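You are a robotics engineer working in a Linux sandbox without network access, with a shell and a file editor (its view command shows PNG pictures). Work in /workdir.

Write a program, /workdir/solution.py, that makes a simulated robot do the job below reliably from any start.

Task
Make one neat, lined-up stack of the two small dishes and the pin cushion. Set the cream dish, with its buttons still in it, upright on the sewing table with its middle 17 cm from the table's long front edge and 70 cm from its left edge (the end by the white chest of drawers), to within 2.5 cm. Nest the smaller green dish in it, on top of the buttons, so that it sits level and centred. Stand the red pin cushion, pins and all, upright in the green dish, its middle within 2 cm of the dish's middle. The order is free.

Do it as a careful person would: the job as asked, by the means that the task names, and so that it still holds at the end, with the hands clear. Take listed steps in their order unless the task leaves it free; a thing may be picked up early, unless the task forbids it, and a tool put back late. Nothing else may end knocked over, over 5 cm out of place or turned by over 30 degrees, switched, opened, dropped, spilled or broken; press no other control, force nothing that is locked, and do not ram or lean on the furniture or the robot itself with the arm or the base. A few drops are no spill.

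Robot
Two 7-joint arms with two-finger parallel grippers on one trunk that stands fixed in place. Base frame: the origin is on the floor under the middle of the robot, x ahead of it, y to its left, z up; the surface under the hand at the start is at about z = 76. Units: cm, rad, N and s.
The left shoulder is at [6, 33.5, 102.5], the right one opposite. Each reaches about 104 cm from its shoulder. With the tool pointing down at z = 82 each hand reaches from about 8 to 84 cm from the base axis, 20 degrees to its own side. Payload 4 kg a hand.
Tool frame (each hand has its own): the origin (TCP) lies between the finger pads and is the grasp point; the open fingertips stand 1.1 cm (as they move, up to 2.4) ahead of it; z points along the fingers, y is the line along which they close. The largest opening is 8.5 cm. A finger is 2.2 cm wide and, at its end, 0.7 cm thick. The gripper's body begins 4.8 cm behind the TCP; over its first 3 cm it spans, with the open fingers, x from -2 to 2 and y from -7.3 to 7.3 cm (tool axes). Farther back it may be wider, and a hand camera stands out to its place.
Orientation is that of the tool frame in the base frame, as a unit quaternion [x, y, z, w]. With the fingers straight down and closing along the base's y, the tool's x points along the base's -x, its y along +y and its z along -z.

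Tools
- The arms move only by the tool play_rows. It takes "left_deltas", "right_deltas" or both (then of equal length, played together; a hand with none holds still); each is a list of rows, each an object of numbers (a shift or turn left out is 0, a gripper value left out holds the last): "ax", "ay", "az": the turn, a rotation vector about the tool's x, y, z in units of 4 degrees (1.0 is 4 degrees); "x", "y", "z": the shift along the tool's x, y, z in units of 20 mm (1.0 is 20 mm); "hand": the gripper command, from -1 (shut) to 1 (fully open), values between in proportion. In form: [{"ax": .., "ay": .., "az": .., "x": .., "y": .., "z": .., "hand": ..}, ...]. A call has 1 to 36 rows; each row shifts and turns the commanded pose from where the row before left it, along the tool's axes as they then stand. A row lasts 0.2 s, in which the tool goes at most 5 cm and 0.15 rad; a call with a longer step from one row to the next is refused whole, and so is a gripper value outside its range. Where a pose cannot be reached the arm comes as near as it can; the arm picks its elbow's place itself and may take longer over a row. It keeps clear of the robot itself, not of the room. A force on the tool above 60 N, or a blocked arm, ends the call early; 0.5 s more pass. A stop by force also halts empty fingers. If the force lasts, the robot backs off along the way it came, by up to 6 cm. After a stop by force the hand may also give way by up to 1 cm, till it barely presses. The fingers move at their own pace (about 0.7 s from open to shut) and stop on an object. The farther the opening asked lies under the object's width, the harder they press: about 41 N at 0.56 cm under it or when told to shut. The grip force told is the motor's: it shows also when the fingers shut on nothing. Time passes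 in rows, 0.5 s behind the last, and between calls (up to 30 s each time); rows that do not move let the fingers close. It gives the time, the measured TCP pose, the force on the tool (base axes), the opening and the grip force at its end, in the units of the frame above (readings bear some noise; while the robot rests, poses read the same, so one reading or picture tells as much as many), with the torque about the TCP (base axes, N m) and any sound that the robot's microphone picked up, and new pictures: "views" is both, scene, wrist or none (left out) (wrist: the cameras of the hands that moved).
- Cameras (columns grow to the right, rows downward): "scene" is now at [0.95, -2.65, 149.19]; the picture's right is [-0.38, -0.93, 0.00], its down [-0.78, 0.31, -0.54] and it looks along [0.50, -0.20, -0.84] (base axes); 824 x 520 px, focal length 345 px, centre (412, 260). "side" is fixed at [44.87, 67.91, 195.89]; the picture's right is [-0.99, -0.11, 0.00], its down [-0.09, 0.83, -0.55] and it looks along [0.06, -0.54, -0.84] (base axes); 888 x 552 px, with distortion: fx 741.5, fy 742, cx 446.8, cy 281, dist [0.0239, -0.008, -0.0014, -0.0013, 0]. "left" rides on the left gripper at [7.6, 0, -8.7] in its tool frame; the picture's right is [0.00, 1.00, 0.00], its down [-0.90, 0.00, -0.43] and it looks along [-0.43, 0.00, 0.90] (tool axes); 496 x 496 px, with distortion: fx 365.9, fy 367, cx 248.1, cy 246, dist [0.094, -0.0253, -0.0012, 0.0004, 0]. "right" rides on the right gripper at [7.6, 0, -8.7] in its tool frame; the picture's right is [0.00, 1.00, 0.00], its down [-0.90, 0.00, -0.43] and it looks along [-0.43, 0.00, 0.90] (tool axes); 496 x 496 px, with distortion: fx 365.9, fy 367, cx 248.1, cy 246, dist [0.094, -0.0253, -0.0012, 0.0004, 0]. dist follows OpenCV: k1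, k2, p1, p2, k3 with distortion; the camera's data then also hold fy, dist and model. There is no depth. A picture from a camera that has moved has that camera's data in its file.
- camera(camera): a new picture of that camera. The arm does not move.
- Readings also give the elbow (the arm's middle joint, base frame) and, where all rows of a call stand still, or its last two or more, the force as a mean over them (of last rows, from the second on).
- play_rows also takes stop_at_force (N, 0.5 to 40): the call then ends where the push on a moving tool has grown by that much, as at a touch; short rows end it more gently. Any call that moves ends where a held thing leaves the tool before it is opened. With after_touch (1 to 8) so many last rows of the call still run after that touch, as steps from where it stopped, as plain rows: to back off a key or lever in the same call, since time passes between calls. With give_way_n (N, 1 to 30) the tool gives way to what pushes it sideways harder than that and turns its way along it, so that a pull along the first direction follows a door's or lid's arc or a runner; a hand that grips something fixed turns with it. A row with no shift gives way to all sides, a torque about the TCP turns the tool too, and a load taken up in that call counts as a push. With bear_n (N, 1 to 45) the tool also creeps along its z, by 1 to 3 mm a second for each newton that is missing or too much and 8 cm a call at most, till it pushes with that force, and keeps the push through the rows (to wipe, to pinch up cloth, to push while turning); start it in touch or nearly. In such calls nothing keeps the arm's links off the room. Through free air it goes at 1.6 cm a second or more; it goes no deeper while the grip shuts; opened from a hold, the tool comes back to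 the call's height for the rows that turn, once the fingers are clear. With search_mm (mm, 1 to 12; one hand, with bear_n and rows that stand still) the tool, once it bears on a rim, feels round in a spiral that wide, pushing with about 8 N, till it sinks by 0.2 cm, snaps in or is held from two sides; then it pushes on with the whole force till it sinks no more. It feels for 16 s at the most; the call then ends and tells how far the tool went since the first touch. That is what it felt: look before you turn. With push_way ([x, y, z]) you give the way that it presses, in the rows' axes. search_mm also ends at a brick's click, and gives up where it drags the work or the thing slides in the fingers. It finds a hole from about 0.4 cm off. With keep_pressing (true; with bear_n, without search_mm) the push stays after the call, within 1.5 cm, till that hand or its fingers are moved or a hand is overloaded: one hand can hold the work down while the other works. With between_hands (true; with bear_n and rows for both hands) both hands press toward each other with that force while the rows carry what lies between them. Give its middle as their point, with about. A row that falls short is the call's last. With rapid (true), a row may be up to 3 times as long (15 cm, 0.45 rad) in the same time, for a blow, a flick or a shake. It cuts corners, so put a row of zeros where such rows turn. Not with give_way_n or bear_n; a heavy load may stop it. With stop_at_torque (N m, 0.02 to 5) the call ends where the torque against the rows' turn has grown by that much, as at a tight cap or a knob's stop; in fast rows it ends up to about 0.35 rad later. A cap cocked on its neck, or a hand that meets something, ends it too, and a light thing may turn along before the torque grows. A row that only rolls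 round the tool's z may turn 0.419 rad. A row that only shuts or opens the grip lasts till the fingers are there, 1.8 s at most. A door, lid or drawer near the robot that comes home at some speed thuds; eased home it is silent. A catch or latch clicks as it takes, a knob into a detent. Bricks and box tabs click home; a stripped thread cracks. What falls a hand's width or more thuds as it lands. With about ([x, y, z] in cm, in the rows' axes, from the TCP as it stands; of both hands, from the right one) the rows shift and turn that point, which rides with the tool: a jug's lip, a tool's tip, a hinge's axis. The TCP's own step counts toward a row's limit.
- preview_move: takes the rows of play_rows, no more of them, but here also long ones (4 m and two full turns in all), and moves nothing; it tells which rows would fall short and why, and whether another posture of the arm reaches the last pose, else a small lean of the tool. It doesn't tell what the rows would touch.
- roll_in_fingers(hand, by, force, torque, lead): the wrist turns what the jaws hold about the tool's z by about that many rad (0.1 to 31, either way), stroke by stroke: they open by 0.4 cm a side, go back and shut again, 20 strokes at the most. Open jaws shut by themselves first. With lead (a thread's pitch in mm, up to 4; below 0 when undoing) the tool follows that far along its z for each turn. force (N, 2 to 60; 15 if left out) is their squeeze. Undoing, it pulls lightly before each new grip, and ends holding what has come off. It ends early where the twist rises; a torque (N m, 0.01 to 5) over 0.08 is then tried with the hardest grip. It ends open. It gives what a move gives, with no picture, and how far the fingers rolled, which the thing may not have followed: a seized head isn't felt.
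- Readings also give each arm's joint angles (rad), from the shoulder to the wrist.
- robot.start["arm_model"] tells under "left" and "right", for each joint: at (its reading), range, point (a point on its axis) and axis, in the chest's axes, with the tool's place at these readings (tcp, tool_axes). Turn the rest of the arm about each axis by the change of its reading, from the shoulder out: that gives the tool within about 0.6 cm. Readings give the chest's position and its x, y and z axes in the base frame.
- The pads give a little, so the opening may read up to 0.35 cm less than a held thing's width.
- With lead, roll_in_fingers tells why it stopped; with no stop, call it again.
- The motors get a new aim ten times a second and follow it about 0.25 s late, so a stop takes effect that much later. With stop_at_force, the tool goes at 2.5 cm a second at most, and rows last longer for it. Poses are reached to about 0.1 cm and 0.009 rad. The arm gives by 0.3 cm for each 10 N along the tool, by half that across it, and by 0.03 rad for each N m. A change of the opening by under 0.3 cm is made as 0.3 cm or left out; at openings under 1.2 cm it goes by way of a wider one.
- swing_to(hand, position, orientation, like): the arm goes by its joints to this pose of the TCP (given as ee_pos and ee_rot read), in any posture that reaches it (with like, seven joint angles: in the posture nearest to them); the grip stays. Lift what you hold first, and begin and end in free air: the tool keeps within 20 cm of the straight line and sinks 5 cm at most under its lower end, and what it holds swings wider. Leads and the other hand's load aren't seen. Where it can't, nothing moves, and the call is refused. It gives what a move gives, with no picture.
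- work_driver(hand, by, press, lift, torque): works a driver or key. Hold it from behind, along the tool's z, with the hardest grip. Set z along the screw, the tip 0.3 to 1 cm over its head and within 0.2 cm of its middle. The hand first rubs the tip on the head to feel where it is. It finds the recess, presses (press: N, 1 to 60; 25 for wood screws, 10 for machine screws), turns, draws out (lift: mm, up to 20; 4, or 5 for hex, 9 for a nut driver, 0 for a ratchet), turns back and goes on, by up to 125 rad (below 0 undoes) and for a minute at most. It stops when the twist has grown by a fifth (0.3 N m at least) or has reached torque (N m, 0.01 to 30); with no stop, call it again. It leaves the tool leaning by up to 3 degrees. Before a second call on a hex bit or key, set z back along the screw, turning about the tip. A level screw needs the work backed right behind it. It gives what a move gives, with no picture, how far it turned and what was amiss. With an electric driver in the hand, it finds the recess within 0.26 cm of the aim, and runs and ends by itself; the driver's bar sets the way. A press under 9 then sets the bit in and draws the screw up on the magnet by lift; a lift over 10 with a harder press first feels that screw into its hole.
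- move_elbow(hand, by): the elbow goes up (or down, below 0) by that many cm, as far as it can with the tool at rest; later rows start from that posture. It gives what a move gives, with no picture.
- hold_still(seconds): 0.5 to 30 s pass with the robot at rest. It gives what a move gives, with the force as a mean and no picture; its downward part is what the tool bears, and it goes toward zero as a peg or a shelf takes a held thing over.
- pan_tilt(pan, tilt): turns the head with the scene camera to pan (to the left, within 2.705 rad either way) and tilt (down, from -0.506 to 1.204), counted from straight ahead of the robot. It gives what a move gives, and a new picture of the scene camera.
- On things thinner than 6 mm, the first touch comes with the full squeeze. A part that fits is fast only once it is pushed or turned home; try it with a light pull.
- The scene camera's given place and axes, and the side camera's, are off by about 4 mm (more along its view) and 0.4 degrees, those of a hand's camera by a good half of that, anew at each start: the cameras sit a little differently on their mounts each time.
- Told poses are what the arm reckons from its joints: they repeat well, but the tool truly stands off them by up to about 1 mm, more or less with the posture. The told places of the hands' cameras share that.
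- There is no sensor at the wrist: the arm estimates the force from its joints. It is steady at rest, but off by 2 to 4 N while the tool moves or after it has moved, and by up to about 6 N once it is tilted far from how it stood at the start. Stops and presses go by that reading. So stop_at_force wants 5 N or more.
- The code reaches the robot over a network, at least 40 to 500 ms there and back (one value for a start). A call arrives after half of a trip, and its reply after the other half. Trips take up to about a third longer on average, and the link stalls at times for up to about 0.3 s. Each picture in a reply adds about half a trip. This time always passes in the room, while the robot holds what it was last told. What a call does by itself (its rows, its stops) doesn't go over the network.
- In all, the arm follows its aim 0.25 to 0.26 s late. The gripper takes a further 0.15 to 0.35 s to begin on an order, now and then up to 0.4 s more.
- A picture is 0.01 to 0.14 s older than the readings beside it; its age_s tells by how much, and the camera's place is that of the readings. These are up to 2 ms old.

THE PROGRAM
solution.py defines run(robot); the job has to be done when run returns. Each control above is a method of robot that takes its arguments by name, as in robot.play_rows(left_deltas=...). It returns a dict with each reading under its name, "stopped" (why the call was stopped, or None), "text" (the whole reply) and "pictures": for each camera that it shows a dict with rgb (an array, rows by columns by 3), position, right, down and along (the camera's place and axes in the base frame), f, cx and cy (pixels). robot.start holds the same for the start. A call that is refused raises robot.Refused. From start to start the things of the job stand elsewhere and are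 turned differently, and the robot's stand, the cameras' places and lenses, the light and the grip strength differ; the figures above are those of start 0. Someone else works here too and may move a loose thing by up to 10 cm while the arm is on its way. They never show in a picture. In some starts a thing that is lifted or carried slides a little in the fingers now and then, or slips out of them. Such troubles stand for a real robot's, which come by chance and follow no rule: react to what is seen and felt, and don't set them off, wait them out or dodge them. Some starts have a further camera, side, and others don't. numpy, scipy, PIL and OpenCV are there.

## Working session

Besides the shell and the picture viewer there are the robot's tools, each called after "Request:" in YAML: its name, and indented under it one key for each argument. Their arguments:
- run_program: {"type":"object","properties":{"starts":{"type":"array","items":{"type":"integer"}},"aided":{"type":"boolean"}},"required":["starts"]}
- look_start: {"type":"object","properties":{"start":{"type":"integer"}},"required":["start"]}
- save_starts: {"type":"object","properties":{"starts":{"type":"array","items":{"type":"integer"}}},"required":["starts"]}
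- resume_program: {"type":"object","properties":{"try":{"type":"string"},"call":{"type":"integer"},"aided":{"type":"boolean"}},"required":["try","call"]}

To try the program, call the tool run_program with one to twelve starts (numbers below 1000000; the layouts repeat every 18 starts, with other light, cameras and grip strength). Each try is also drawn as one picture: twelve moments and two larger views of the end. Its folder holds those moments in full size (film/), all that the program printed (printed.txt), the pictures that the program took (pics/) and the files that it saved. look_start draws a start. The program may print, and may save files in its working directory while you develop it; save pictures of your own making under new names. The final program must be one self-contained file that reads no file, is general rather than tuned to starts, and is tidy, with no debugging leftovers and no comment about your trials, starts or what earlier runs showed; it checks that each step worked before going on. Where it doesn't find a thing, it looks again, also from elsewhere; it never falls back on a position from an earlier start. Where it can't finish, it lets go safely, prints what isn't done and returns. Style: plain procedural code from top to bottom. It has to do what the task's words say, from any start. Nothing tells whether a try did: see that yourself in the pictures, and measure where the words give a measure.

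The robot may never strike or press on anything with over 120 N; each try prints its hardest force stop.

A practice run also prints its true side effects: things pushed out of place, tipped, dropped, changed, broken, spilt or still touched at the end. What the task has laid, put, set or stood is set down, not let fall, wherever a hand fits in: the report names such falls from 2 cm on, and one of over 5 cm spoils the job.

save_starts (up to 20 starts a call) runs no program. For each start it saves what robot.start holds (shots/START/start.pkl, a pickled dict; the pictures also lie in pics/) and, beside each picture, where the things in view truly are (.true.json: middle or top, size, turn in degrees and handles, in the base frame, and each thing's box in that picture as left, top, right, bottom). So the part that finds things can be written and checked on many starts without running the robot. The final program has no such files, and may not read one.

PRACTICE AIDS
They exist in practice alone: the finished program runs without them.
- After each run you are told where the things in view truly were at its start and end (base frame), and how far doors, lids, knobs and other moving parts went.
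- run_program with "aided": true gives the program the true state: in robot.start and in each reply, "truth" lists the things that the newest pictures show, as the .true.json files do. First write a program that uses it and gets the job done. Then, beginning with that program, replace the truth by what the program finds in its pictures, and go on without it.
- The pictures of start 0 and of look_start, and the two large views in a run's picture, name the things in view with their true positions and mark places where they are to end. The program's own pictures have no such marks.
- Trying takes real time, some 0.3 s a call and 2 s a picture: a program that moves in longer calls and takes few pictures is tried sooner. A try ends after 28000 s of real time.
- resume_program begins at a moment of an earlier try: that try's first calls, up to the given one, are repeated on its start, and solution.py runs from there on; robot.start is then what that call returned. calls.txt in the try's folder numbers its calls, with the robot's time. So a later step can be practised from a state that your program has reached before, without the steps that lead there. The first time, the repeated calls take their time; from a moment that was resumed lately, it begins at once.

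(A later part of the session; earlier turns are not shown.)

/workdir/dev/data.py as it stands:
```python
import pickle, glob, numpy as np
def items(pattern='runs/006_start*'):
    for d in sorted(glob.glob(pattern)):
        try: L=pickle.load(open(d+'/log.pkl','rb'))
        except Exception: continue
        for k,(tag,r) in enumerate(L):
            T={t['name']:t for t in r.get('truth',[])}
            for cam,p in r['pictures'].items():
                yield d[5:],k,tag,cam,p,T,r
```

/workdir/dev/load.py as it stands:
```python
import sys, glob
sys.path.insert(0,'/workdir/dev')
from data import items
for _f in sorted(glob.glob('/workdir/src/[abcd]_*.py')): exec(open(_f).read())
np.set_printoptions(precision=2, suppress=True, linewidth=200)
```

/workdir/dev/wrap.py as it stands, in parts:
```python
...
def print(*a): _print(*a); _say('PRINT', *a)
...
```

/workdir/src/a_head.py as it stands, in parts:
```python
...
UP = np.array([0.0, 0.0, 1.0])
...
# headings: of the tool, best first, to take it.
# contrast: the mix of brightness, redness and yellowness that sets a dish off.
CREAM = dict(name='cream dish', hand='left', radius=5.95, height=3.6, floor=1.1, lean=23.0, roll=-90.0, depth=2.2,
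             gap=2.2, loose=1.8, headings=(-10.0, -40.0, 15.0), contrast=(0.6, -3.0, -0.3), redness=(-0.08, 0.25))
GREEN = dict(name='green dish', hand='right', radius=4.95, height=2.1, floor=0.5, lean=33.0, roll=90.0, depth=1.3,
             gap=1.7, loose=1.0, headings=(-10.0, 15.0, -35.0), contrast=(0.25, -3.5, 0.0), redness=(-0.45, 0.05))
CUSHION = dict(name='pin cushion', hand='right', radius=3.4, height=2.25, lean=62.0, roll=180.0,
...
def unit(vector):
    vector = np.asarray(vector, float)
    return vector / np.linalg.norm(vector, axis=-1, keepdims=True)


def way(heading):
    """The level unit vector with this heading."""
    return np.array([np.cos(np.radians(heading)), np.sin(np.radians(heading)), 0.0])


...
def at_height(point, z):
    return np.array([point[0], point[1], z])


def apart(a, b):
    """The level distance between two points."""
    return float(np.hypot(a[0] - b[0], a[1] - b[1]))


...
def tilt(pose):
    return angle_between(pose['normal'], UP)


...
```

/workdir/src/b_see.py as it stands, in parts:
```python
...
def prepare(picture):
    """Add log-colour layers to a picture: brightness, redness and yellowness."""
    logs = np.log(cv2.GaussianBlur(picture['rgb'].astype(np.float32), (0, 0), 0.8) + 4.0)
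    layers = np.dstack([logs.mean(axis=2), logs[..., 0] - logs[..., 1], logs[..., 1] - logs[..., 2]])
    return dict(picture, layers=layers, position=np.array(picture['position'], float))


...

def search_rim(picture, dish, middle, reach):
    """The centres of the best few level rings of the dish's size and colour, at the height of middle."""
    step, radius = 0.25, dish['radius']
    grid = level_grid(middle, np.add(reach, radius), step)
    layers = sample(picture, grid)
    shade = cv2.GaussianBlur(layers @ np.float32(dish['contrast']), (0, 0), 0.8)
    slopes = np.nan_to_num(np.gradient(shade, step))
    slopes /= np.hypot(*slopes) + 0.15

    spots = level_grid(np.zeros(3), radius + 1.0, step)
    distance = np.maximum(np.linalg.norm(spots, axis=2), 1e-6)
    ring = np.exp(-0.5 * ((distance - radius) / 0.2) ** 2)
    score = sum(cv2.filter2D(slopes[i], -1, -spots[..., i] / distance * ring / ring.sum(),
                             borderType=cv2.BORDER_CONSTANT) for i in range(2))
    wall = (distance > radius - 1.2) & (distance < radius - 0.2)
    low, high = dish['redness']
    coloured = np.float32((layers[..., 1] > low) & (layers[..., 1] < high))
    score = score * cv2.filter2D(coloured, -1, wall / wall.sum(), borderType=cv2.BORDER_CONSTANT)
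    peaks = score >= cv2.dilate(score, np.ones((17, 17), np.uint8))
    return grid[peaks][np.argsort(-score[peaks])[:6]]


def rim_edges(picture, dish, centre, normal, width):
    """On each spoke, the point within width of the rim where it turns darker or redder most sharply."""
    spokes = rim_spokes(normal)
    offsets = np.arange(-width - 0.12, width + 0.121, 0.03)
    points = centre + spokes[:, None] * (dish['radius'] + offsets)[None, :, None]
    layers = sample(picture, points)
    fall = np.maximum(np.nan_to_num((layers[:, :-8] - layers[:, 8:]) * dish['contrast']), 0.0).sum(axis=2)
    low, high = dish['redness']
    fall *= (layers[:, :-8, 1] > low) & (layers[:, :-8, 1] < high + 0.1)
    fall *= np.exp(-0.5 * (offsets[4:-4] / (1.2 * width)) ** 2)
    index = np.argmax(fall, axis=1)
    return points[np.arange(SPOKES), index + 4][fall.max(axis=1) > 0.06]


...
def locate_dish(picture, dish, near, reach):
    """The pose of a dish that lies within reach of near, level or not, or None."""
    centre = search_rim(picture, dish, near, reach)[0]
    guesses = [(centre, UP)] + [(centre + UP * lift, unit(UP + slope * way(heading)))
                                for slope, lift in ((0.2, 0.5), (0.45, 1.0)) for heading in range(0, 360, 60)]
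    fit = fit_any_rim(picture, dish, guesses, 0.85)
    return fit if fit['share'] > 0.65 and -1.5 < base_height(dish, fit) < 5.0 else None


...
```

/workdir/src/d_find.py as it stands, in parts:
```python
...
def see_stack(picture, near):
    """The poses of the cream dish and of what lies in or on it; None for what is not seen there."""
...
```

```bash
cd /workdir; cat > dev/t_dish2.py <<'E'
exec(open('/workdir/dev/load.py').read())
import collections
R=collections.defaultdict(list); bad=[]
for run,k,tag,cam,p,T,r in items('runs/01*_start*'):
    if cam=='scene' or not any(x in tag for x in ('close_in_on_dish','survey')): continue
    P=prepare(p)
    if 'survey' in tag:
        if 'button dish' not in T or 'sewing table' not in T: continue
        c=np.array(T['button dish']['centre']); 
        if apart(c,np.add(T['sewing table']['top'],(4.5,40,0)))>12: continue
        s=see_stack(P,at_height(c,79.6)); g=T.get('pin dish'); ing=g and apart(g['centre'],c)<4
        kind='cush' if 'pin cushion' in T and T['pin cushion']['centre'][2]>79.5 else ''
        R['stack cream'+kind].append((s[0]['share'],apart(s[0]['centre'],c),tilt(s[0])) if s[0] else (0,9,0))
        if ing: R['stack green'+kind].append((s[1]['share'],apart(s[1]['centre'],g['centre']),tilt(s[1])) if s[1] else (0,9,0))
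        elif s[1]: bad.append((run,k-1,'false green'))
        continue
    th,name,dz=(CREAM,'button dish',1.8) if 'cream' in tag else (GREEN,'pin dish',1.05)
    if name not in T: continue
    c=np.array(T[name]['centre'])+UP*dz
    if P['position'][2]<88.6-(th is GREEN)*1.3: continue
    f=locate_dish(P,th,at_height(c,76+th['height'])+[.6,-.4,0],12.0)
    v=(f['share'],apart(f['centre'],c),abs(tilt(f)-T[name]['tilt'])) if f else (0,9,0)
    R[name+(' moved' if c[0]<T.get('sewing table',{'top':[35]})['top'][0]+28 else '')].append(v)
    if v[0]<.72 or v[1]>.6 or v[2]>3: bad.append((run,k-1,np.round(v,2).tolist(),T[name]['tilt']))
for k,v in sorted(R.items()):
    v=np.array(v); print(k,len(v),'share',np.percentile(v[:,0],[0,10,50]),'err',np.percentile(v[:,1],[50,90,100]),'tilt',np.percentile(v[:,2],[50,90,100]))
print(len(bad),bad[:12])
E
python dev/t_dish2.py; python - <<'E'
s=open('src/b_see.py').read()
s=s.replace("""    fall = np.maximum(np.nan_to_num((layers[:, :-8] - layers[:, 8:]) * dish['contrast']), 0.0).sum(axis=2)
    low, high = dish['redness']
    fall *= (layers[:, :-8, 1] > low) & (layers[:, :-8, 1] < high + 0.1)
""","""    inner, step = layers[:, :-8], np.nan_to_num(layers[:, :-8] - layers[:, 8:])
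    fall = np.maximum(step[..., :2] * dish['contrast'], 0.0).sum(axis=2) + np.abs(step[..., 2])
    low, high = dish['redness']
    fall *= (inner[..., 1] > low) & (inner[..., 1] < high + 0.1) & (np.abs(inner[..., 2] - 0.1) < 0.3)
""")
s=s.replace("where it turns darker or redder most sharply","where the dish's colour ends most sharply")
s=s.replace("layers @ np.float32(dish['contrast'])","layers[..., :2] @ np.float32(dish['contrast'])")
open('src/b_see.py','w').write(s)
s=open('src/a_head.py').read()
s=s.replace("(0.6, -3.0, -0.3)","(0.6, -3.0)").replace("(0.25, -3.5, 0.0)","(0.25, -3.5)").replace("the mix of brightness, redness and yellowness that","the mix of brightness and redness that")
open('src/a_head.py','w').write(s)
E
python dev/t_dish2.py; python dev/t_glance.py | tail -6
```

```text
button dish 39 share [0.85 0.9  0.99] err [0.21 0.36 0.45] tilt [0.59 1.03 1.48]
button dish moved 6 share [0.83 0.86 0.97] err [0.21 0.26 0.27] tilt [1.08 1.65 2.06]
pin dish 40 share [0.76 0.9  1.  ] err [0.31 0.5  0.73] tilt [1.04 1.45 1.78]
pin dish moved 33 share [0.   0.   0.65] err [0.42 9.   9.  ] tilt [0.22 1.94 2.61]
stack cream 46 share [0.99 1.   1.  ] err [0.15 0.32 0.66] tilt [0. 0. 0.]
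stack creamcush 9 share [0.9  0.93 0.99] err [0.23 0.56 0.63] tilt [0. 0. 0.]
stack green 15 share [0.99 0.99 1.  ] err [0.21 0.44 0.66] tilt [0.59 0.98 1.75]
stack greencush 9 share [0.79 0.79 0.86] err [0.19 0.56 0.65] tilt [0.64 0.8  1.06]
31 [('010_start16', 25, [1.0, 0.73, 0.99], 0), ('010_start16', 26, [1.0, 0.65, 0.76], 0), ('011_start1', 44, [0, 9, 0], 0), ('011_start1', 56, [0.69, 0.19, 1.08], 0), ('011_start1', 57, [0.68, 0.22, 1.16], 0), ('011_start1', 58, [0, 9, 0], 0), ('011_start1', 62, [0.71, 0.18, 1.11], 0), ('011_start1', 63, [0.68, 0.2, 1.05], 0), ('011_start1', 64, [0, 9, 0], 0), ('011_start1', 68, [0.69, 0.4, 1.97], 0), ('011_start1', 69, [0, 9, 0], 0), ('011_start1', 73, [0.65, 0.42, 2.13], 0)]
button dish 39 share [0.88 0.9  0.99] err [0.21 0.37 0.46] tilt [0.56 1.12 1.46]
button dish moved 6 share [0.89 0.9  0.97] err [0.22 0.27 0.28] tilt [1.04 1.61 2.02]
pin dish 40 share [0.76 0.89 1.  ] err [0.31 0.52 0.74] tilt [1.08 1.47 1.82]
pin dish moved 33 share [0.   0.   0.88] err [0.2 9.  9. ] tilt [0.57 1.23 4.29]
stack cream 46 share [0.97 1.   1.  ] err [0.16 0.33 0.67] tilt [0. 0. 0.]
stack creamcush 9 share [0.9  0.9  0.96] err [0.24 0.56 0.63] tilt [0. 0. 0.]
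stack green 15 share [0.97 0.99 1.  ] err [0.21 0.44 0.66] tilt [0.6  1.04 1.67]
stack greencush 9 share [0.78 0.79 0.85] err [0.2  0.56 0.65] tilt [0.71 0.9  1.18]
17 [('010_start16', 25, [1.0, 0.74, 1.25], 0), ('010_start16', 26, [1.0, 0.66, 0.87], 0), ('010_start3', 23, [1.0, 0.62, 1.71], 0), ('011_start1', 58, [0, 9, 0], 0), ('011_start1', 64, [0, 9, 0], 0), ('011_start1', 69, [0.69, 0.4, 4.29], 0), ('011_start1', 74, [0, 9, 0], 0), ('011_start1', 80, [0, 9, 0], 0), ('011_start1', 85, [0, 9, 0], 0), ('011_start1', 91, [0, 9, 0], 0), ('011_start1', 97, [0, 9, 0], 0), ('011_start2', 37, [0, 9, 0], 0)]
010_start16 66 cream dish 0.4583333333333333 27.282247711616172 3
cream dish WRONG 3 share [0.46 0.46 0.49 0.5  0.5 ] score [2.  2.1 3.  3.9 4. ]
cream dish false 87 share [0.32 0.33 0.4  0.49 0.51] score [0. 0. 0. 5. 5.]
cream dish true 84 share [0.61 0.68 0.88 1.   1.  ] score [0. 0. 0. 0. 1.]
green dish false 54 share [0.26 0.27 0.33 0.42 0.51] score [0. 0. 3. 5. 5.]
green dish true 54 share [0.81 0.82 0.94 1.   1.  ] score [0.   0.   0.   2.35 3.  ]
```

```bash
cd /workdir; python - <<'E'
s=open('src/b_see.py').read()
s=s.replace('''def search_rim(''','''def dish_coloured(layers, dish, leeway=0.0):
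    low, high = dish['redness']
    return (layers[..., 1] > low) & (layers[..., 1] < high + leeway) & (np.abs(layers[..., 2] - 0.1) < 0.25 + leeway)


def search_rim(''')
s=s.replace("""    shade = cv2.GaussianBlur(layers[..., :2] @ np.float32(dish['contrast']), (0, 0), 0.8)
    slopes = np.nan_to_num(np.gradient(shade, step))
""","""    shade = np.maximum(layers[..., :2], np.mean(dish['redness'])) @ dish['contrast'] - np.abs(layers[..., 2] - 0.1)
    slopes = np.nan_to_num(np.gradient(cv2.GaussianBlur(shade, (0, 0), 0.8), step))
""")
s=s.replace("""    low, high = dish['redness']
    coloured = np.float32((layers[..., 1] > low) & (layers[..., 1] < high))
""","""    coloured = np.float32(dish_coloured(layers, dish))
""")
s=s.replace("""    inner, step = layers[:, :-8], np.nan_to_num(layers[:, :-8] - layers[:, 8:])
""","""    step = np.nan_to_num(layers[:, :-8] - layers[:, 8:])
""")
s=s.replace("""    low, high = dish['redness']
    fall *= (inner[..., 1] > low) & (inner[..., 1] < high + 0.1) & (np.abs(inner[..., 2] - 0.1) < 0.3)
    fall *= np.exp(""","""    fall *= dish_coloured(layers[:, :-8], dish, 0.1) * np.exp(""")
s=s.replace("""    centre = search_rim(picture, dish, near, reach)[0]
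    guesses = [(centre, UP)] + [(centre + UP * lift, unit(UP + slope * way(heading)))
                                for slope, lift in ((0.2, 0.5), (0.45, 1.0)) for heading in range(0, 360, 60)]
""","""    centres = search_rim(picture, dish, near, reach)
    guesses = [(centre, UP) for centre in centres[:3]]
    guesses += [(centres[0] + UP * lift, unit(UP + slope * way(heading)))
                for slope, lift in ((0.2, 0.5), (0.45, 1.0)) for heading in range(0, 360, 60)]
""")
open('src/b_see.py','w').write(s)
E
python dev/t_dish2.py; python dev/t_glance.py | tail -6
```

```text
button dish 39 share [0.86 0.9  0.99] err [0.21 0.37 0.46] tilt [0.56 1.12 1.46]
button dish moved 6 share [0.89 0.9  0.97] err [0.22 0.27 0.28] tilt [1.02 1.6  2.  ]
pin dish 40 share [0.76 0.89 1.  ] err [0.31 0.52 0.74] tilt [1.06 1.47 1.82]
pin dish moved 33 share [0.79 0.82 0.93] err [0.18 0.24 0.26] tilt [0.89 1.16 1.4 ]
stack cream 46 share [0.97 1.   1.  ] err [0.16 0.33 0.67] tilt [0. 0. 0.]
stack creamcush 9 share [0.9  0.9  0.96] err [0.24 0.56 0.63] tilt [0. 0. 0.]
stack green 15 share [0.97 0.99 1.  ] err [0.21 0.44 0.66] tilt [0.6  1.04 1.67]
stack greencush 9 share [0.76 0.78 0.86] err [0.19 0.55 0.65] tilt [0.65 0.89 1.14]
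3 [('010_start16', 25, [1.0, 0.74, 1.25], 0), ('010_start16', 26, [1.0, 0.66, 0.87], 0), ('010_start3', 23, [1.0, 0.62, 1.71], 0)]
010_start16 66 cream dish 0.5277777777777778 51.423696796011576 5
cream dish WRONG 7 share [0.39 0.41 0.5  0.54 0.54] score [0.  0.3 4.  5.  5. ]
cream dish false 87 share [0.28 0.32 0.4  0.5  0.54] score [0. 0. 1. 5. 5.]
cream dish true 80 share [0.67 0.71 0.89 1.   1.  ] score [0. 0. 0. 0. 3.]
green dish false 54 share [0.29 0.29 0.33 0.44 0.56] score [0.  0.  1.5 5.  5. ]
green dish true 54 share [0.81 0.82 0.93 1.   1.  ] score [0. 0. 0. 0. 0.]
```

```bash
cd /workdir; ls; wc -l src/*; cat mk.sh; cat src/a_head.py src/b_see.py
```

```text
crops.py
dev
mk.sh
mont.py
pics
runs
shots
solution.py
src
start0
summ.py
v
  101 src/a_head.py
  242 src/b_see.py
   66 src/b_track.py
   89 src/c_move.py
   93 src/d_find.py
  197 src/e_take.py
  165 src/f_job.py
  953 total
#!/bin/sh
# ./mk.sh [extra dev files]  -> solution.py
cat src/*.py "$@" > solution.py && python -m py_compile solution.py && rm -rf __pycache__ && wc -l solution.py
"""Stack the cream dish, the green dish and the pin cushion on the sewing table.

Lengths are in cm and angles in degrees, in the robot's base frame, unless noted.
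A thing's pose is a dict with its centre (for a dish, that of the rim) and its normal.
"""
import cv2
import numpy as np
from scipy.optimize import least_squares
from scipy.spatial.transform import Rotation

UP = np.array([0.0, 0.0, 1.0])
LEVEL = np.eye(3)[:2]
TABLE_Z = 76.0
FROM_FRONT, FROM_LEFT = 17.0, 70.0

# radius, height: of a dish's rim, or the cushion's radius and the height of its middle.
# floor: the height of what the next thing stands on, which in the cream dish is the buttons.
# lean, roll: of the tool that takes it. A dish is pinched by its wall, depth below the rim.
# gap, loose: the openings for the approach and for letting go.
# headings: of the tool, best first, to take it.
# contrast: the mix of brightness and redness that sets a dish off.
CREAM = dict(name='cream dish', hand='left', radius=5.95, height=3.6, floor=1.1, lean=23.0, roll=-90.0, depth=2.2,
             gap=2.2, loose=1.8, headings=(-10.0, -40.0, 15.0), contrast=(0.6, -3.0), redness=(-0.08, 0.25))
GREEN = dict(name='green dish', hand='right', radius=4.95, height=2.1, floor=0.5, lean=33.0, roll=90.0, depth=1.3,
             gap=1.7, loose=1.0, headings=(-10.0, 15.0, -35.0), contrast=(0.25, -3.5), redness=(-0.45, 0.05))
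CUSHION = dict(name='pin cushion', hand='right', radius=3.4, height=2.25, lean=62.0, roll=180.0,
               loose=7.6, headings=(-40.0, -20.0, 0.0))
CUSHION_AXES = np.array([CUSHION['radius'], CUSHION['radius'], CUSHION['height']])
STACK_FLOOR = CREAM['floor'] + GREEN['floor']
CLEARANCE = 2.6       # of a carried thing over the table and the small tools on it
PLAY = 0.7            # how far a thing may slide in the fingers before it is taken anew
ATTEMPTS = 10         # at each step
SPOKES = 72           # points at which a rim is measured

OPEN = 8.5
TIP = 2.4             # how far the nearly shut fingertips stand ahead of the TCP
WRIST = 31.0          # how far the wrist's centre lies behind it
WRIST_RANGE = (30.5, 71.0)
CAMERA_AT, CAMERA_LOOKS = np.array([7.6, 0.0, -8.7]), np.array([-0.43, 0.0, 0.903])
SIDE = dict(left=1.0, right=-1.0)
HEAD_AHEAD = (0.0, 0.85)  # pan and tilt, rad
WORK_HEADING = 85.0   # of the right hand at the stack; the left hand mirrors it
PARK_JOINTS = [-0.6, 0.0, 0.0, 1.8, 0.0, 1.3, 2.1]
LOW_GRIP_JOINTS = [1.0, 0.6, 0.0, 1.8, -1.8, -1.1, 0.9]

readings = {}         # the robot's latest
table = {}            # its front left corner and the heading square to its front edge


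# ---------------------------------------------------------------- geometry

def unit(vector):
    vector = np.asarray(vector, float)
    return vector / np.linalg.norm(vector, axis=-1, keepdims=True)


def way(heading):
    """The level unit vector with this heading."""
    return np.array([np.cos(np.radians(heading)), np.sin(np.radians(heading)), 0.0])


def bearing(vector):
    return float(np.degrees(np.arctan2(vector[1], vector[0])))


def at_height(point, z):
    return np.array([point[0], point[1], z])


def apart(a, b):
    """The level distance between two points."""
    return float(np.hypot(a[0] - b[0], a[1] - b[1]))


def angle_between(a, b):
    return float(np.degrees(np.arccos(np.clip(unit(a) @ unit(b), -1.0, 1.0))))


def turn_onto(a, b):
    """The shortest rotation that takes the unit vector a to b."""
    return Rotation.from_quat(np.r_[np.cross(a, b), 1.0 + a @ b]).as_matrix()


def aim(lean, heading, roll):
    """The tool pointing down, leant toward a heading and rolled about its fingers."""
    return Rotation.from_euler('ZYZ', [heading, 180.0 - lean, roll], degrees=True).as_matrix()


def on_table(back, from_left, z=TABLE_Z):
    """A point given by its distances from the table's front and left edges."""
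    return at_height(table['corner'] + back * way(table['heading']) + from_left * way(table['heading'] - 90), z)


def tilt(pose):
    return angle_between(pose['normal'], UP)


def base_height(thing, pose):
    """The height of a thing's lowest point over the table."""
    foot = 0.7 * thing['radius'] * np.sin(np.radians(tilt(pose)))
    return pose['centre'][2] - thing['height'] - foot - TABLE_Z


# ---------------------------------------------------------------- pictures

def prepare(picture):
    """Add log-colour layers to a picture: brightness, redness and yellowness."""
    logs = np.log(cv2.GaussianBlur(picture['rgb'].astype(np.float32), (0, 0), 0.8) + 4.0)
    layers = np.dstack([logs.mean(axis=2), logs[..., 0] - logs[..., 1], logs[..., 1] - logs[..., 2]])
    return dict(picture, layers=layers, position=np.array(picture['position'], float))


def project(picture, points):
    """Pixels of base-frame points; points far out of view land outside the picture."""
    offset = points - picture['position']
    depth = np.maximum(offset @ picture['along'], 1e-3)
    x, y = offset @ picture['right'] / depth, offset @ picture['down'] / depth
    k1, k2, p1, p2, k3 = picture.get('dist', (0.0,) * 5)
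    r2 = np.minimum(x * x + y * y, 2.0)
    gain = 1 + r2 * (k1 + r2 * (k2 + r2 * k3))
    u = x * gain + 2 * p1 * x * y + p2 * (r2 + 2 * x * x)
    v = y * gain + 2 * p2 * x * y + p1 * (r2 + 2 * y * y)
    pixels = np.stack([picture['cx'] + picture['f'] * u, picture['cy'] + picture.get('fy', picture['f']) * v], -1)
    return np.clip(pixels, -1e4, 1e4)


def sample(picture, points):
    """The layers at a two-dimensional array of base-frame points; NaN out of view."""
    pixels = project(picture, points).astype(np.float32)
    return cv2.remap(picture['layers'], pixels, None, cv2.INTER_LINEAR,
                     borderMode=cv2.BORDER_CONSTANT, borderValue=(np.nan,) * 3)


def level_grid(middle, reach, step):
    """Points of a level rectangle; rows run along x, columns along y."""
    reach = np.broadcast_to(reach, 2)
    xs = middle[0] + np.arange(-reach[0], reach[0] + step / 2, step)
    ys = middle[1] + np.arange(-reach[1], reach[1] + step / 2, step)
    x, y = np.meshgrid(xs, ys, indexing='ij')
    return np.dstack([x, y, np.full_like(x, middle[2])])


def ramp(value, low, high):
    """0 at low, 1 at high, level beyond both."""
    return np.nan_to_num(np.clip((value - low) / (high - low), 0.0, 1.0))


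# ---------------------------------------------------------------- the table

def edge_evidence(picture, origin, inward, lengths, offsets, width, full=0.25):
    """How well a wooden top ends at each offset (columns) along a line (rows), 0 to 1."""
    along = np.cross(UP, inward)
    points = origin + lengths[:, None, None] * along + offsets[None, :, None] * inward
    inner, outer = sample(picture, points + width * inward), sample(picture, points - width * inward)
    step = inner - outer
    change = np.maximum(step[..., 0], step[..., 1] + step[..., 2])
    return ramp(change, 0.02, full) * ramp(inner[..., 1] + inner[..., 2], 0.1, 0.3)


def best_offset(evidence, offsets):
    """The middle of the strongest ridge of evidence, and its strength."""
    strength = evidence.mean(axis=0)
    peak = int(np.argmax(strength))
    near = np.abs(offsets - offsets[peak]) < 1.0
    weights = np.maximum(strength - 0.7 * strength[peak], 0.0) * near + 1e-9 * near
    return float(offsets @ weights / weights.sum()), float(strength[peak])


def find_corner(picture):
    """From afar: the table's front left corner and the heading square to its front edge."""
    origin, offsets = UP * TABLE_Z, np.arange(10.0, 50.0, 0.2)
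    lengths = np.arange(-20.0, 50.0, 1.0)
    fits = [best_offset(edge_evidence(picture, origin, way(heading), lengths, offsets, 0.2, 0.8), offsets) + (heading,)
            for heading in np.arange(-15.0, 15.1, 0.5)]
    distance, strength, heading = max(fits, key=lambda fit: fit[1])
    if strength < 0.3:
        return None
    origin = origin + distance * way(heading)
    offsets = np.arange(-100.0, -40.0, 0.2)
    evidence = edge_evidence(picture, origin, way(heading - 90), np.arange(2.0, 40.0, 0.5), offsets, 0.5)
    distance, strength = best_offset(evidence, offsets)
    return (origin + distance * way(heading - 90), heading) if strength > 0.55 else None


def find_edge(pictures, near, inward):
    """From close by: how far inward of near a table edge lies, or None.

    Only edges at the table's height agree between the pictures; those on the floor shift.
    Thin seams do not agree between the two widths.
    """
    offsets, lengths = np.arange(-3.5, 3.5, 0.05), np.arange(-6.0, 6.0, 0.2)
    evidence = np.min([edge_evidence(picture, near, inward, lengths, offsets, width)
                       for picture in pictures for width in (0.25, 0.55)], axis=0)
    offset, strength = best_offset(evidence, offsets)
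    return offset if strength > 0.35 else None


# ---------------------------------------------------------------- the dishes

def rim_spokes(normal):
    first = unit(np.cross([0.0, 1.0, 0.0], normal))
    angles = np.linspace(0, 2 * np.pi, SPOKES, endpoint=False)[:, None]
    return np.cos(angles) * first + np.sin(angles) * np.cross(normal, first)


def dish_coloured(layers, dish, leeway=0.0):
    low, high = dish['redness']
    return (layers[..., 1] > low) & (layers[..., 1] < high + leeway) & (np.abs(layers[..., 2] - 0.1) < 0.25 + leeway)


def search_rim(picture, dish, middle, reach):
    """The centres of the best few level rings of the dish's size and colour, at the height of middle."""
    step, radius = 0.25, dish['radius']
    grid = level_grid(middle, np.add(reach, radius), step)
    layers = sample(picture, grid)
    shade = np.maximum(layers[..., :2], np.mean(dish['redness'])) @ dish['contrast'] - np.abs(layers[..., 2] - 0.1)
    slopes = np.nan_to_num(np.gradient(cv2.GaussianBlur(shade, (0, 0), 0.8), step))
    slopes /= np.hypot(*slopes) + 0.15

    spots = level_grid(np.zeros(3), radius + 1.0, step)
    distance = np.maximum(np.linalg.norm(spots, axis=2), 1e-6)
    ring = np.exp(-0.5 * ((distance - radius) / 0.2) ** 2)
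    score = sum(cv2.filter2D(slopes[i], -1, -spots[..., i] / distance * ring / ring.sum(),
                             borderType=cv2.BORDER_CONSTANT) for i in range(2))
    wall = (distance > radius - 1.2) & (distance < radius - 0.2)
    coloured = np.float32(dish_coloured(layers, dish))
    score = score * cv2.filter2D(coloured, -1, wall / wall.sum(), borderType=cv2.BORDER_CONSTANT)
    peaks = score >= cv2.dilate(score, np.ones((17, 17), np.uint8))
    return grid[peaks][np.argsort(-score[peaks])[:6]]


def rim_edges(picture, dish, centre, normal, width):
    """On each spoke, the point within width of the rim where the dish's colour ends most sharply."""
    spokes = rim_spokes(normal)
    offsets = np.arange(-width - 0.12, width + 0.121, 0.03)
    points = centre + spokes[:, None] * (dish['radius'] + offsets)[None, :, None]
    layers = sample(picture, points)
    step = np.nan_to_num(layers[:, :-8] - layers[:, 8:])
    fall = np.maximum(step[..., :2] * dish['contrast'], 0.0).sum(axis=2) + np.abs(step[..., 2])
    fall *= dish_coloured(layers[:, :-8], dish, 0.1) * np.exp(-0.5 * (offsets[4:-4] / (1.2 * width)) ** 2)
    index = np.argmax(fall, axis=1)
    return points[np.arange(SPOKES), index + 4][fall.max(axis=1) > 0.06]


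def rim_misses(pose, rays, eye, radius):
    """How far outside the rim the rays meet its plane; pose is a centre and two slopes."""
    normal = np.array([pose[3], pose[4], 1.0])
    hits = eye + rays * ((pose[:3] - eye) @ normal / (rays @ normal))[:, None]
    return np.linalg.norm(hits - pose[:3], axis=1) - radius


def fit_rim(picture, dish, centre, normal, shifts=None, widths=(0.9, 0.6, 0.4, 0.25, 0.25)):
    """Fit the rim from a first guess. Give its pose and the share of it that was seen.

    With shifts, it keeps its slope and moves only along these directions.
    """
    freedom = np.diag([1.0, 1.0, 1.0, 0.15, 0.15]) if shifts is None else np.pad(shifts, ((0, 0), (0, 2)))
    guess, change, eye = np.r_[centre, normal[:2] / normal[2]], np.zeros(len(freedom)), picture['position']
    pixel = np.linalg.norm(centre - eye) / picture['f']
    radius = dish['radius'] + 0.6 * pixel  # a pale rim blurs outward
    for width in widths:
        rays = rim_edges(picture, dish, centre, normal, width + pixel) - eye
        if len(rays) < 12:
            return dict(centre=centre, normal=normal, share=0.0)
        change = least_squares(lambda c: np.r_[rim_misses(guess + c @ freedom, rays, eye, radius), 0.02 * c],
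                               change, loss='cauchy', f_scale=width / 4).x
        fitted = guess + change @ freedom
        centre, normal = fitted[:3], unit([fitted[3], fitted[4], 1.0])
    on_rim = np.abs(rim_misses(fitted, rays, eye, radius)) < 0.06 + 0.6 * pixel
    return dict(centre=centre, normal=normal, share=float(on_rim.sum() / SPOKES))


def fit_any_rim(picture, dish, guesses, enough):
    """Fit freely from one guess after another till enough of the rim is seen; give the best fit."""
    best = dict(share=0.0)
    for centre, normal in guesses:
        start = fit_rim(picture, dish, centre, normal, LEVEL, widths=(0.9, 0.5))
        for fit in (fit_rim(picture, dish, start['centre'], normal, widths=(0.5, 0.35, 0.25, 0.25)),
                    fit_rim(picture, dish, centre, normal)):
            if fit['share'] > best['share'] + 0.03 and tilt(fit) < 40.0:
                best = fit
        if best['share'] >= enough:
            break
    return best


def locate_dish(picture, dish, near, reach):
    """The pose of a dish that lies within reach of near, level or not, or None."""
    centres = search_rim(picture, dish, near, reach)
    guesses = [(centre, UP) for centre in centres[:3]]
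    guesses += [(centres[0] + UP * lift, unit(UP + slope * way(heading)))
                for slope, lift in ((0.2, 0.5), (0.45, 1.0)) for heading in range(0, 360, 60)]
    fit = fit_any_rim(picture, dish, guesses, 0.85)
    return fit if fit['share'] > 0.65 and -1.5 < base_height(dish, fit) < 5.0 else None


# ---------------------------------------------------------------- the pin cushion

def cushion_template(picture, middle, step):
    """Cap, belt and surround of an upright cushion, as they fall on the level of its middle."""
    rays = (level_grid(middle, 7.0, step) - picture['position']) / CUSHION_AXES
    eye = (picture['position'] - middle) / CUSHION_AXES
    rays = unit(rays)
    nearest = eye - rays * (rays @ eye)[..., None]
    miss = np.linalg.norm(nearest, axis=2)
    height = nearest[..., 2] - rays[..., 2] * np.sqrt(np.maximum(1 - miss ** 2, 0.0))
    body = ramp(miss, 1.08, 0.92)
    cap = ramp(height, 0.35, 0.7)
    parts = body * cap, body * (1 - cap), (1 - body) * (miss < 1.35)
    return [np.float32(part / part.sum()) for part in parts]


def search_cushion(picture, middle, reach, step):
    """The best match for a teal cap over a red belt at the height of middle: its place and score."""
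    grid = level_grid(middle, reach + 7.0, step)
    layers = sample(picture, grid)
    red = np.float32(ramp(layers[..., 1], 0.3, 0.6) * ramp(layers[..., 1] - layers[..., 2], 0.1, 0.4))
    teal = np.float32(ramp(layers[..., 1], -0.05, -0.45))
    cap, belt, surround = cushion_template(picture, middle, step)
    in_cap = cv2.matchTemplate(teal - red, cap, cv2.TM_CCORR)
    in_belt = cv2.matchTemplate(red, belt, cv2.TM_CCORR)
    outside = cv2.matchTemplate(red + teal, surround, cv2.TM_CCORR)
    score = np.sqrt(np.maximum(in_cap, 0.0) * np.maximum(in_belt, 0.0)) - 0.7 * outside
    best = np.unravel_index(np.argmax(score), score.shape)
    return grid[best[0] + len(cap) // 2, best[1] + len(cap) // 2], float(score[best])


def locate_cushion(picture, near, reach):
    """The pose of the cushion within reach of near, or None.

    The search goes tile by tile, as the view changes across the table.
    """
    tiles = level_grid(near, np.floor((np.asarray(reach) + 4.9) / 10.0) * 10.0, 10.0).reshape(-1, 3)
    centre, score = max((search_cushion(picture, tile, 5.0, 0.25) for tile in tiles), key=lambda match: match[1])
    for _ in range(2):
        centre, score = search_cushion(picture, centre, 1.5, 0.1)
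    return dict(centre=centre, normal=UP, score=score) if score > 0.2 else None


def locate(picture, thing, near, reach):
    if thing is CUSHION:
        return locate_cushion(picture, near, reach)
    return locate_dish(picture, thing, near, reach)
```

```bash
cd /workdir; cat src/b_track.py src/c_move.py src/d_find.py
```

```text
# ---------------------------------------------------------------- a thing in the fingers

def outlines(picture):
    """The strength of a picture's edges, 0 to 1."""
    slopes = np.array(np.gradient(picture['layers'][..., :2] * np.float32([1.0, 2.0]), axis=(0, 1)))
    strength = np.sqrt((slopes ** 2).sum(axis=(0, 3)))
    return cv2.GaussianBlur(strength / (strength + 0.04), (0, 0), 1.5)


def tool_view(picture, position, rotation):
    """A hand's picture with its place in the tool's frame and its outlines as the one layer."""
    axes = {name: rotation.T @ picture[name] for name in ('right', 'down', 'along')}
    return dict(picture, position=rotation.T @ (picture['position'] - position), layers=outlines(picture), **axes)


def surface_points(thing, pose):
    """Points about the rim of a dish or on the top of the cushion, ring by ring."""
    if thing is CUSHION:
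        radii = np.linspace(0.1, 0.97, 30) * thing['radius']
        heights = thing['height'] * np.sqrt(1.0 - (radii / thing['radius']) ** 2)
    else:
        radii = thing['radius'] + np.arange(-0.8, 0.35, 0.04)
        heights = np.zeros_like(radii)
    rings = radii[:, None, None] * rim_spokes(pose['normal']) + heights[:, None, None] * pose['normal']
    return pose['centre'] + rings


def behind_fingers(points, gap):
    """Which tool-frame points the fingers hide from the hand's camera."""
    share = np.minimum((CAMERA_AT[0] - 1.5) / np.maximum(CAMERA_AT[0] - points[..., 0], 1e-3), 1.0)
    y, z = share * np.abs(points[..., 1]), CAMERA_AT[2] + share * (points[..., 2] - CAMERA_AT[2])
    beside = (y > gap / 2 - 0.5) & (y < gap / 2 + 1.8 + 1.5 * np.maximum(-z, 0.0))
    return (points[..., 0] < 1.8) & (z < TIP + 0.5) & beside


def measure_slide(thing, grasp, picture, down, gap):
    """How far a held thing has shifted in the tool's frame, by matching the outlines of its first view."""
    view = dict(grasp['view'], layers=outlines(picture))
    points = surface_points(thing, grasp)
    pattern = sample(grasp['view'], points)
    shown = np.isfinite(pattern) & ~behind_fingers(points, gap)
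    points, pattern = points[shown][None], pattern[shown]
    pivot = grasp['centre'] if thing is CUSHION else np.array([0.0, 0.0, TIP - 0.5])

    def moved(change, spots):
        return pivot + change[:3] + (spots - pivot) @ Rotation.from_rotvec(change[3:] / 5.0).as_matrix().T

    def match(change):
        edges = sample(view, moved(change, points))[0]
        seen = np.isfinite(edges)
        likeness = np.corrcoef(pattern[seen], edges[seen])[0, 1] if seen.mean() > 0.6 else 0.0
        return likeness - 0.02 * np.linalg.norm(change)

    # It slides down between the pads; the cushion may roll there, and a dish may droop.
    slope = unit(down * [1.0, 0.0, 1.0])
    if thing is CUSHION:
        turns = np.outer(np.arange(-1.5, 1.6, 0.25), [0.0, 1.0, 0.0])
    else:
        turns = np.outer(np.arange(0.0, 1.6, 0.125), unit(np.cross(grasp['centre'] - pivot, down)))
    change = max((np.r_[slide * slope, turn] for slide in np.arange(-0.2, 2.5, 0.1) for turn in turns), key=match)
    steps = np.vstack([np.zeros(6), np.eye(6)[[0, 2, 3, 4]], -np.eye(6)[[0, 2, 3, 4]]])
    for size in (0.1,) * 5 + (0.05,) * 3:
        change = max(change + size * steps, key=match)
    return moved(change, grasp['centre']) - grasp['centre']


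# ---------------------------------------------------------------- the arms

def keep(reply):
    readings.update(reply)
    return reply


def tool_pose(hand):
    return np.array(readings[hand + '_ee_pos']), Rotation.from_quat(readings[hand + '_ee_rot']).as_matrix()


def gap_command(gap):
    return float(np.clip(2.0 * gap / OPEN - 1.0, -1.0, 1.0))


def move(robot, hand, position, rotation, step=4.0, gap=None, touch=None):
    """Go straight to a pose, step cm a row, and stop at a force of touch. Tell if it got there."""
    start, facing = tool_pose(hand)
    turn = Rotation.from_matrix(facing.T @ rotation).as_rotvec()
    count = max(1, int(np.ceil(max(np.linalg.norm(position - start) / step, np.linalg.norm(turn) / 0.1))))
    rows = []
    for index in range(count):
        axes = facing @ Rotation.from_rotvec(turn * index / count).as_matrix()
        values = np.r_[axes.T @ (position - start) / 2.0, np.degrees(turn) / 4.0] / count
        rows.append(dict(zip(('x', 'y', 'z', 'ax', 'ay', 'az'), values.tolist())))
    if gap is not None:
        rows[0]['hand'] = gap_command(gap)
    options = {} if touch is None else dict(stop_at_force=touch)
    for first in range(0, count, 36):
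        if keep(robot.play_rows(**{hand + '_deltas': rows[first:first + 36]}, **options))['stopped']:
            break
    reached, facing = tool_pose(hand)
    return np.linalg.norm(reached - position) < 0.5 and Rotation.from_matrix(facing.T @ rotation).magnitude() < 0.06


def shift(robot, hand, by, **options):
    position, rotation = tool_pose(hand)
    return move(robot, hand, position + by, rotation, **options)


def withdraw(robot, hand, distance, **options):
    """Back away along the fingers."""
    return shift(robot, hand, -distance * tool_pose(hand)[1][:, 2], **options)


def swing(robot, hand, position, rotation, like):
    keep(robot.swing_to(hand=hand, position=position.tolist(),
                        orientation=Rotation.from_matrix(rotation).as_quat().tolist(), like=like))


def grip(robot, hand, gap):
    keep(robot.play_rows(**{hand + '_deltas': [dict(hand=gap_command(gap))]}))


def park(robot, hand):
    """Raise the hand well over everything and put it aside, out of the head's view."""
    position, rotation = tool_pose(hand)
    if position[2] < TABLE_Z + 22.0:
        move(robot, hand, at_height(position, TABLE_Z + 24.0), rotation, gap=OPEN)
    place = np.array([28.0, 50.0 * SIDE[hand], TABLE_Z + 32.0])
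    if np.linalg.norm(position - place) > 1.0:
        swing(robot, hand, place, aim(0.0, 0.0, -90.0 * SIDE[hand]), PARK_JOINTS)


def look(robot, camera):
    return prepare(robot.camera(camera=camera)['pictures'][camera])


def look_around(robot, pan, down):
    """Turn the head (rad) and take a picture once it stands."""
    if np.abs(np.subtract(readings['head pan, tilt'], (pan, down))).max() > 0.02:
        keep(robot.pan_tilt(pan=pan, tilt=down))
    return look(robot, 'scene')


def look_down_at(robot, hand, point, distance, heading=0.0):
    """Bring the hand's camera to a distance from a point, with the fingers straight down."""
    rotation = aim(0.0, heading, -90.0 * SIDE[hand])
    move(robot, hand, point - rotation @ (CAMERA_AT + distance * CAMERA_LOOKS), rotation)
    return look(robot, hand)


def within_reach(hand, position, rotation):
    """Is the wrist neither too near the shoulder nor too far, and clear of the trunk?"""
    wrist = position - WRIST * rotation[:, 2]
    distance = np.linalg.norm(wrist - [6.0, 33.5 * SIDE[hand], 102.5])
    return WRIST_RANGE[0] < distance < WRIST_RANGE[1] and (wrist[0] > 28.0 or wrist[1] * SIDE[hand] > 20.0)


# ---------------------------------------------------------------- finding things

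def refine_edge(robot, near, inward, spots):
    """Correct the table's corner by close pictures of one edge, taken looking at these spots."""
    for distance in (36.0, 43.0):
        offset = find_edge([look_down_at(robot, 'left', spot, distance) for spot in spots], near, inward)
        if offset is not None:
            table['corner'] = table['corner'] + offset * inward
            return
    print("An edge of the table is faint from close by; going by the head's picture of it.")


def find_goal(robot):
    """Measure the table's edges: roughly with the head's camera, then closely with a hand's."""
    for pan, down in ((0.45, 0.95), (0.25, 1.05), (0.7, 0.85), (0.0, 0.9)):
        found = find_corner(look_around(robot, pan, down))
        if found is not None:
            break
    else:
        raise RuntimeError("the table's edges were not found")
    table['corner'], table['heading'] = found
    inward, rightward = way(table['heading']), way(table['heading'] - 90.0)
    refine_edge(robot, on_table(14.0, 0.0), rightward, [on_table(14.0, along) for along in (4.0, 12.0)])
    # The floor is wooden too: the front edge shows best against the robot's own grey foot.
    middle = -table['corner'] @ rightward
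    refine_edge(robot, on_table(0.0, middle), inward, [on_table(back, middle - 13.0) for back in (15.0, 8.0)])
    park(robot, 'left')
    return on_table(FROM_FRONT, FROM_LEFT)


def glance(picture, thing, near, reach):
    """Where a thing stands on the table in a picture from afar, or None."""
    near = at_height(near, TABLE_Z + thing['height'])
    if thing is CUSHION:
        return locate_cushion(picture, near, reach)
    fits = [fit_rim(picture, thing, centre, UP, LEVEL) for centre in search_rim(picture, thing, near, reach)]
    best = max(fits, key=lambda fit: fit['share'])
    return best if best['share'] > 0.58 else None


def seek(robot, thing):
    """Find a thing anywhere on the table: with the head's camera, else with the hand's."""
    for pan, down in (HEAD_AHEAD, (0.35, 0.75), (-0.35, 0.95)):
        pose = glance(look_around(robot, pan, down), thing, on_table(38.0, 70.0), (34.0, 50.0))
        if pose is not None:
            return pose
    for back, along in ((20.0, 70.0), (40.0, 55.0), (40.0, 78.0)):
        spot = on_table(back, along, TABLE_Z + thing['height'])
        pose = locate(look_down_at(robot, thing['hand'], spot, 42.0), thing, spot, 25.0)
        if pose is not None:
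            break
    park(robot, thing['hand'])
    if pose is None:
        raise RuntimeError('the %s was not found' % thing['name'])
    return pose


def settled(thing, pose):
    """A pose that is all but flat on the table, made exactly so."""
    if tilt(pose) < 3.0 and abs(base_height(thing, pose)) < 0.7:
        return dict(pose, centre=at_height(pose['centre'], TABLE_Z + thing['height']), normal=UP)
    return pose


def see_stack(picture, near):
    """The poses of the cream dish and of what lies in or on it; None for what is not seen there."""
    cream = locate_dish(picture, CREAM, near, 12.0)
    if cream is None:
        return None, None, None
    seat = cream['centre'] + (CREAM['floor'] + GREEN['height'] - CREAM['height']) * cream['normal']
    green = fit_rim(picture, GREEN, seat, cream['normal'], LEVEL, widths=(0.6, 0.35, 0.25))
    cushion = locate_cushion(picture, at_height(seat, TABLE_Z + STACK_FLOOR + CUSHION['height']), 0.0)
    if green['share'] < (0.8 if cushion is None else 0.55):
        green = locate_dish(picture, GREEN, seat + UP, 6.0)
    near_cream = [pose if pose is not None and apart(pose['centre'], seat) < 5.0 else None for pose in (green, cushion)]
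    return (settled(CREAM, cream), *near_cream)


def survey(robot, goal):
    """Look from above at the place for the stack. If the cream dish is not there, find it."""
    near = at_height(goal, TABLE_Z + CREAM['height'])
    for distance, heading in ((30.0, WORK_HEADING), (34.0, WORK_HEADING - 45.0), (34.0, WORK_HEADING - 90.0)):
        stack = see_stack(look_down_at(robot, 'right', near, distance, heading), near)
        park(robot, 'right')
        if stack[0] is not None:
            return stack
        cream = seek(robot, CREAM)
        near = cream['centre']
        if apart(near, goal) > 14.0:
            return cream, None, None
    raise RuntimeError('the cream dish cannot be made out')
```

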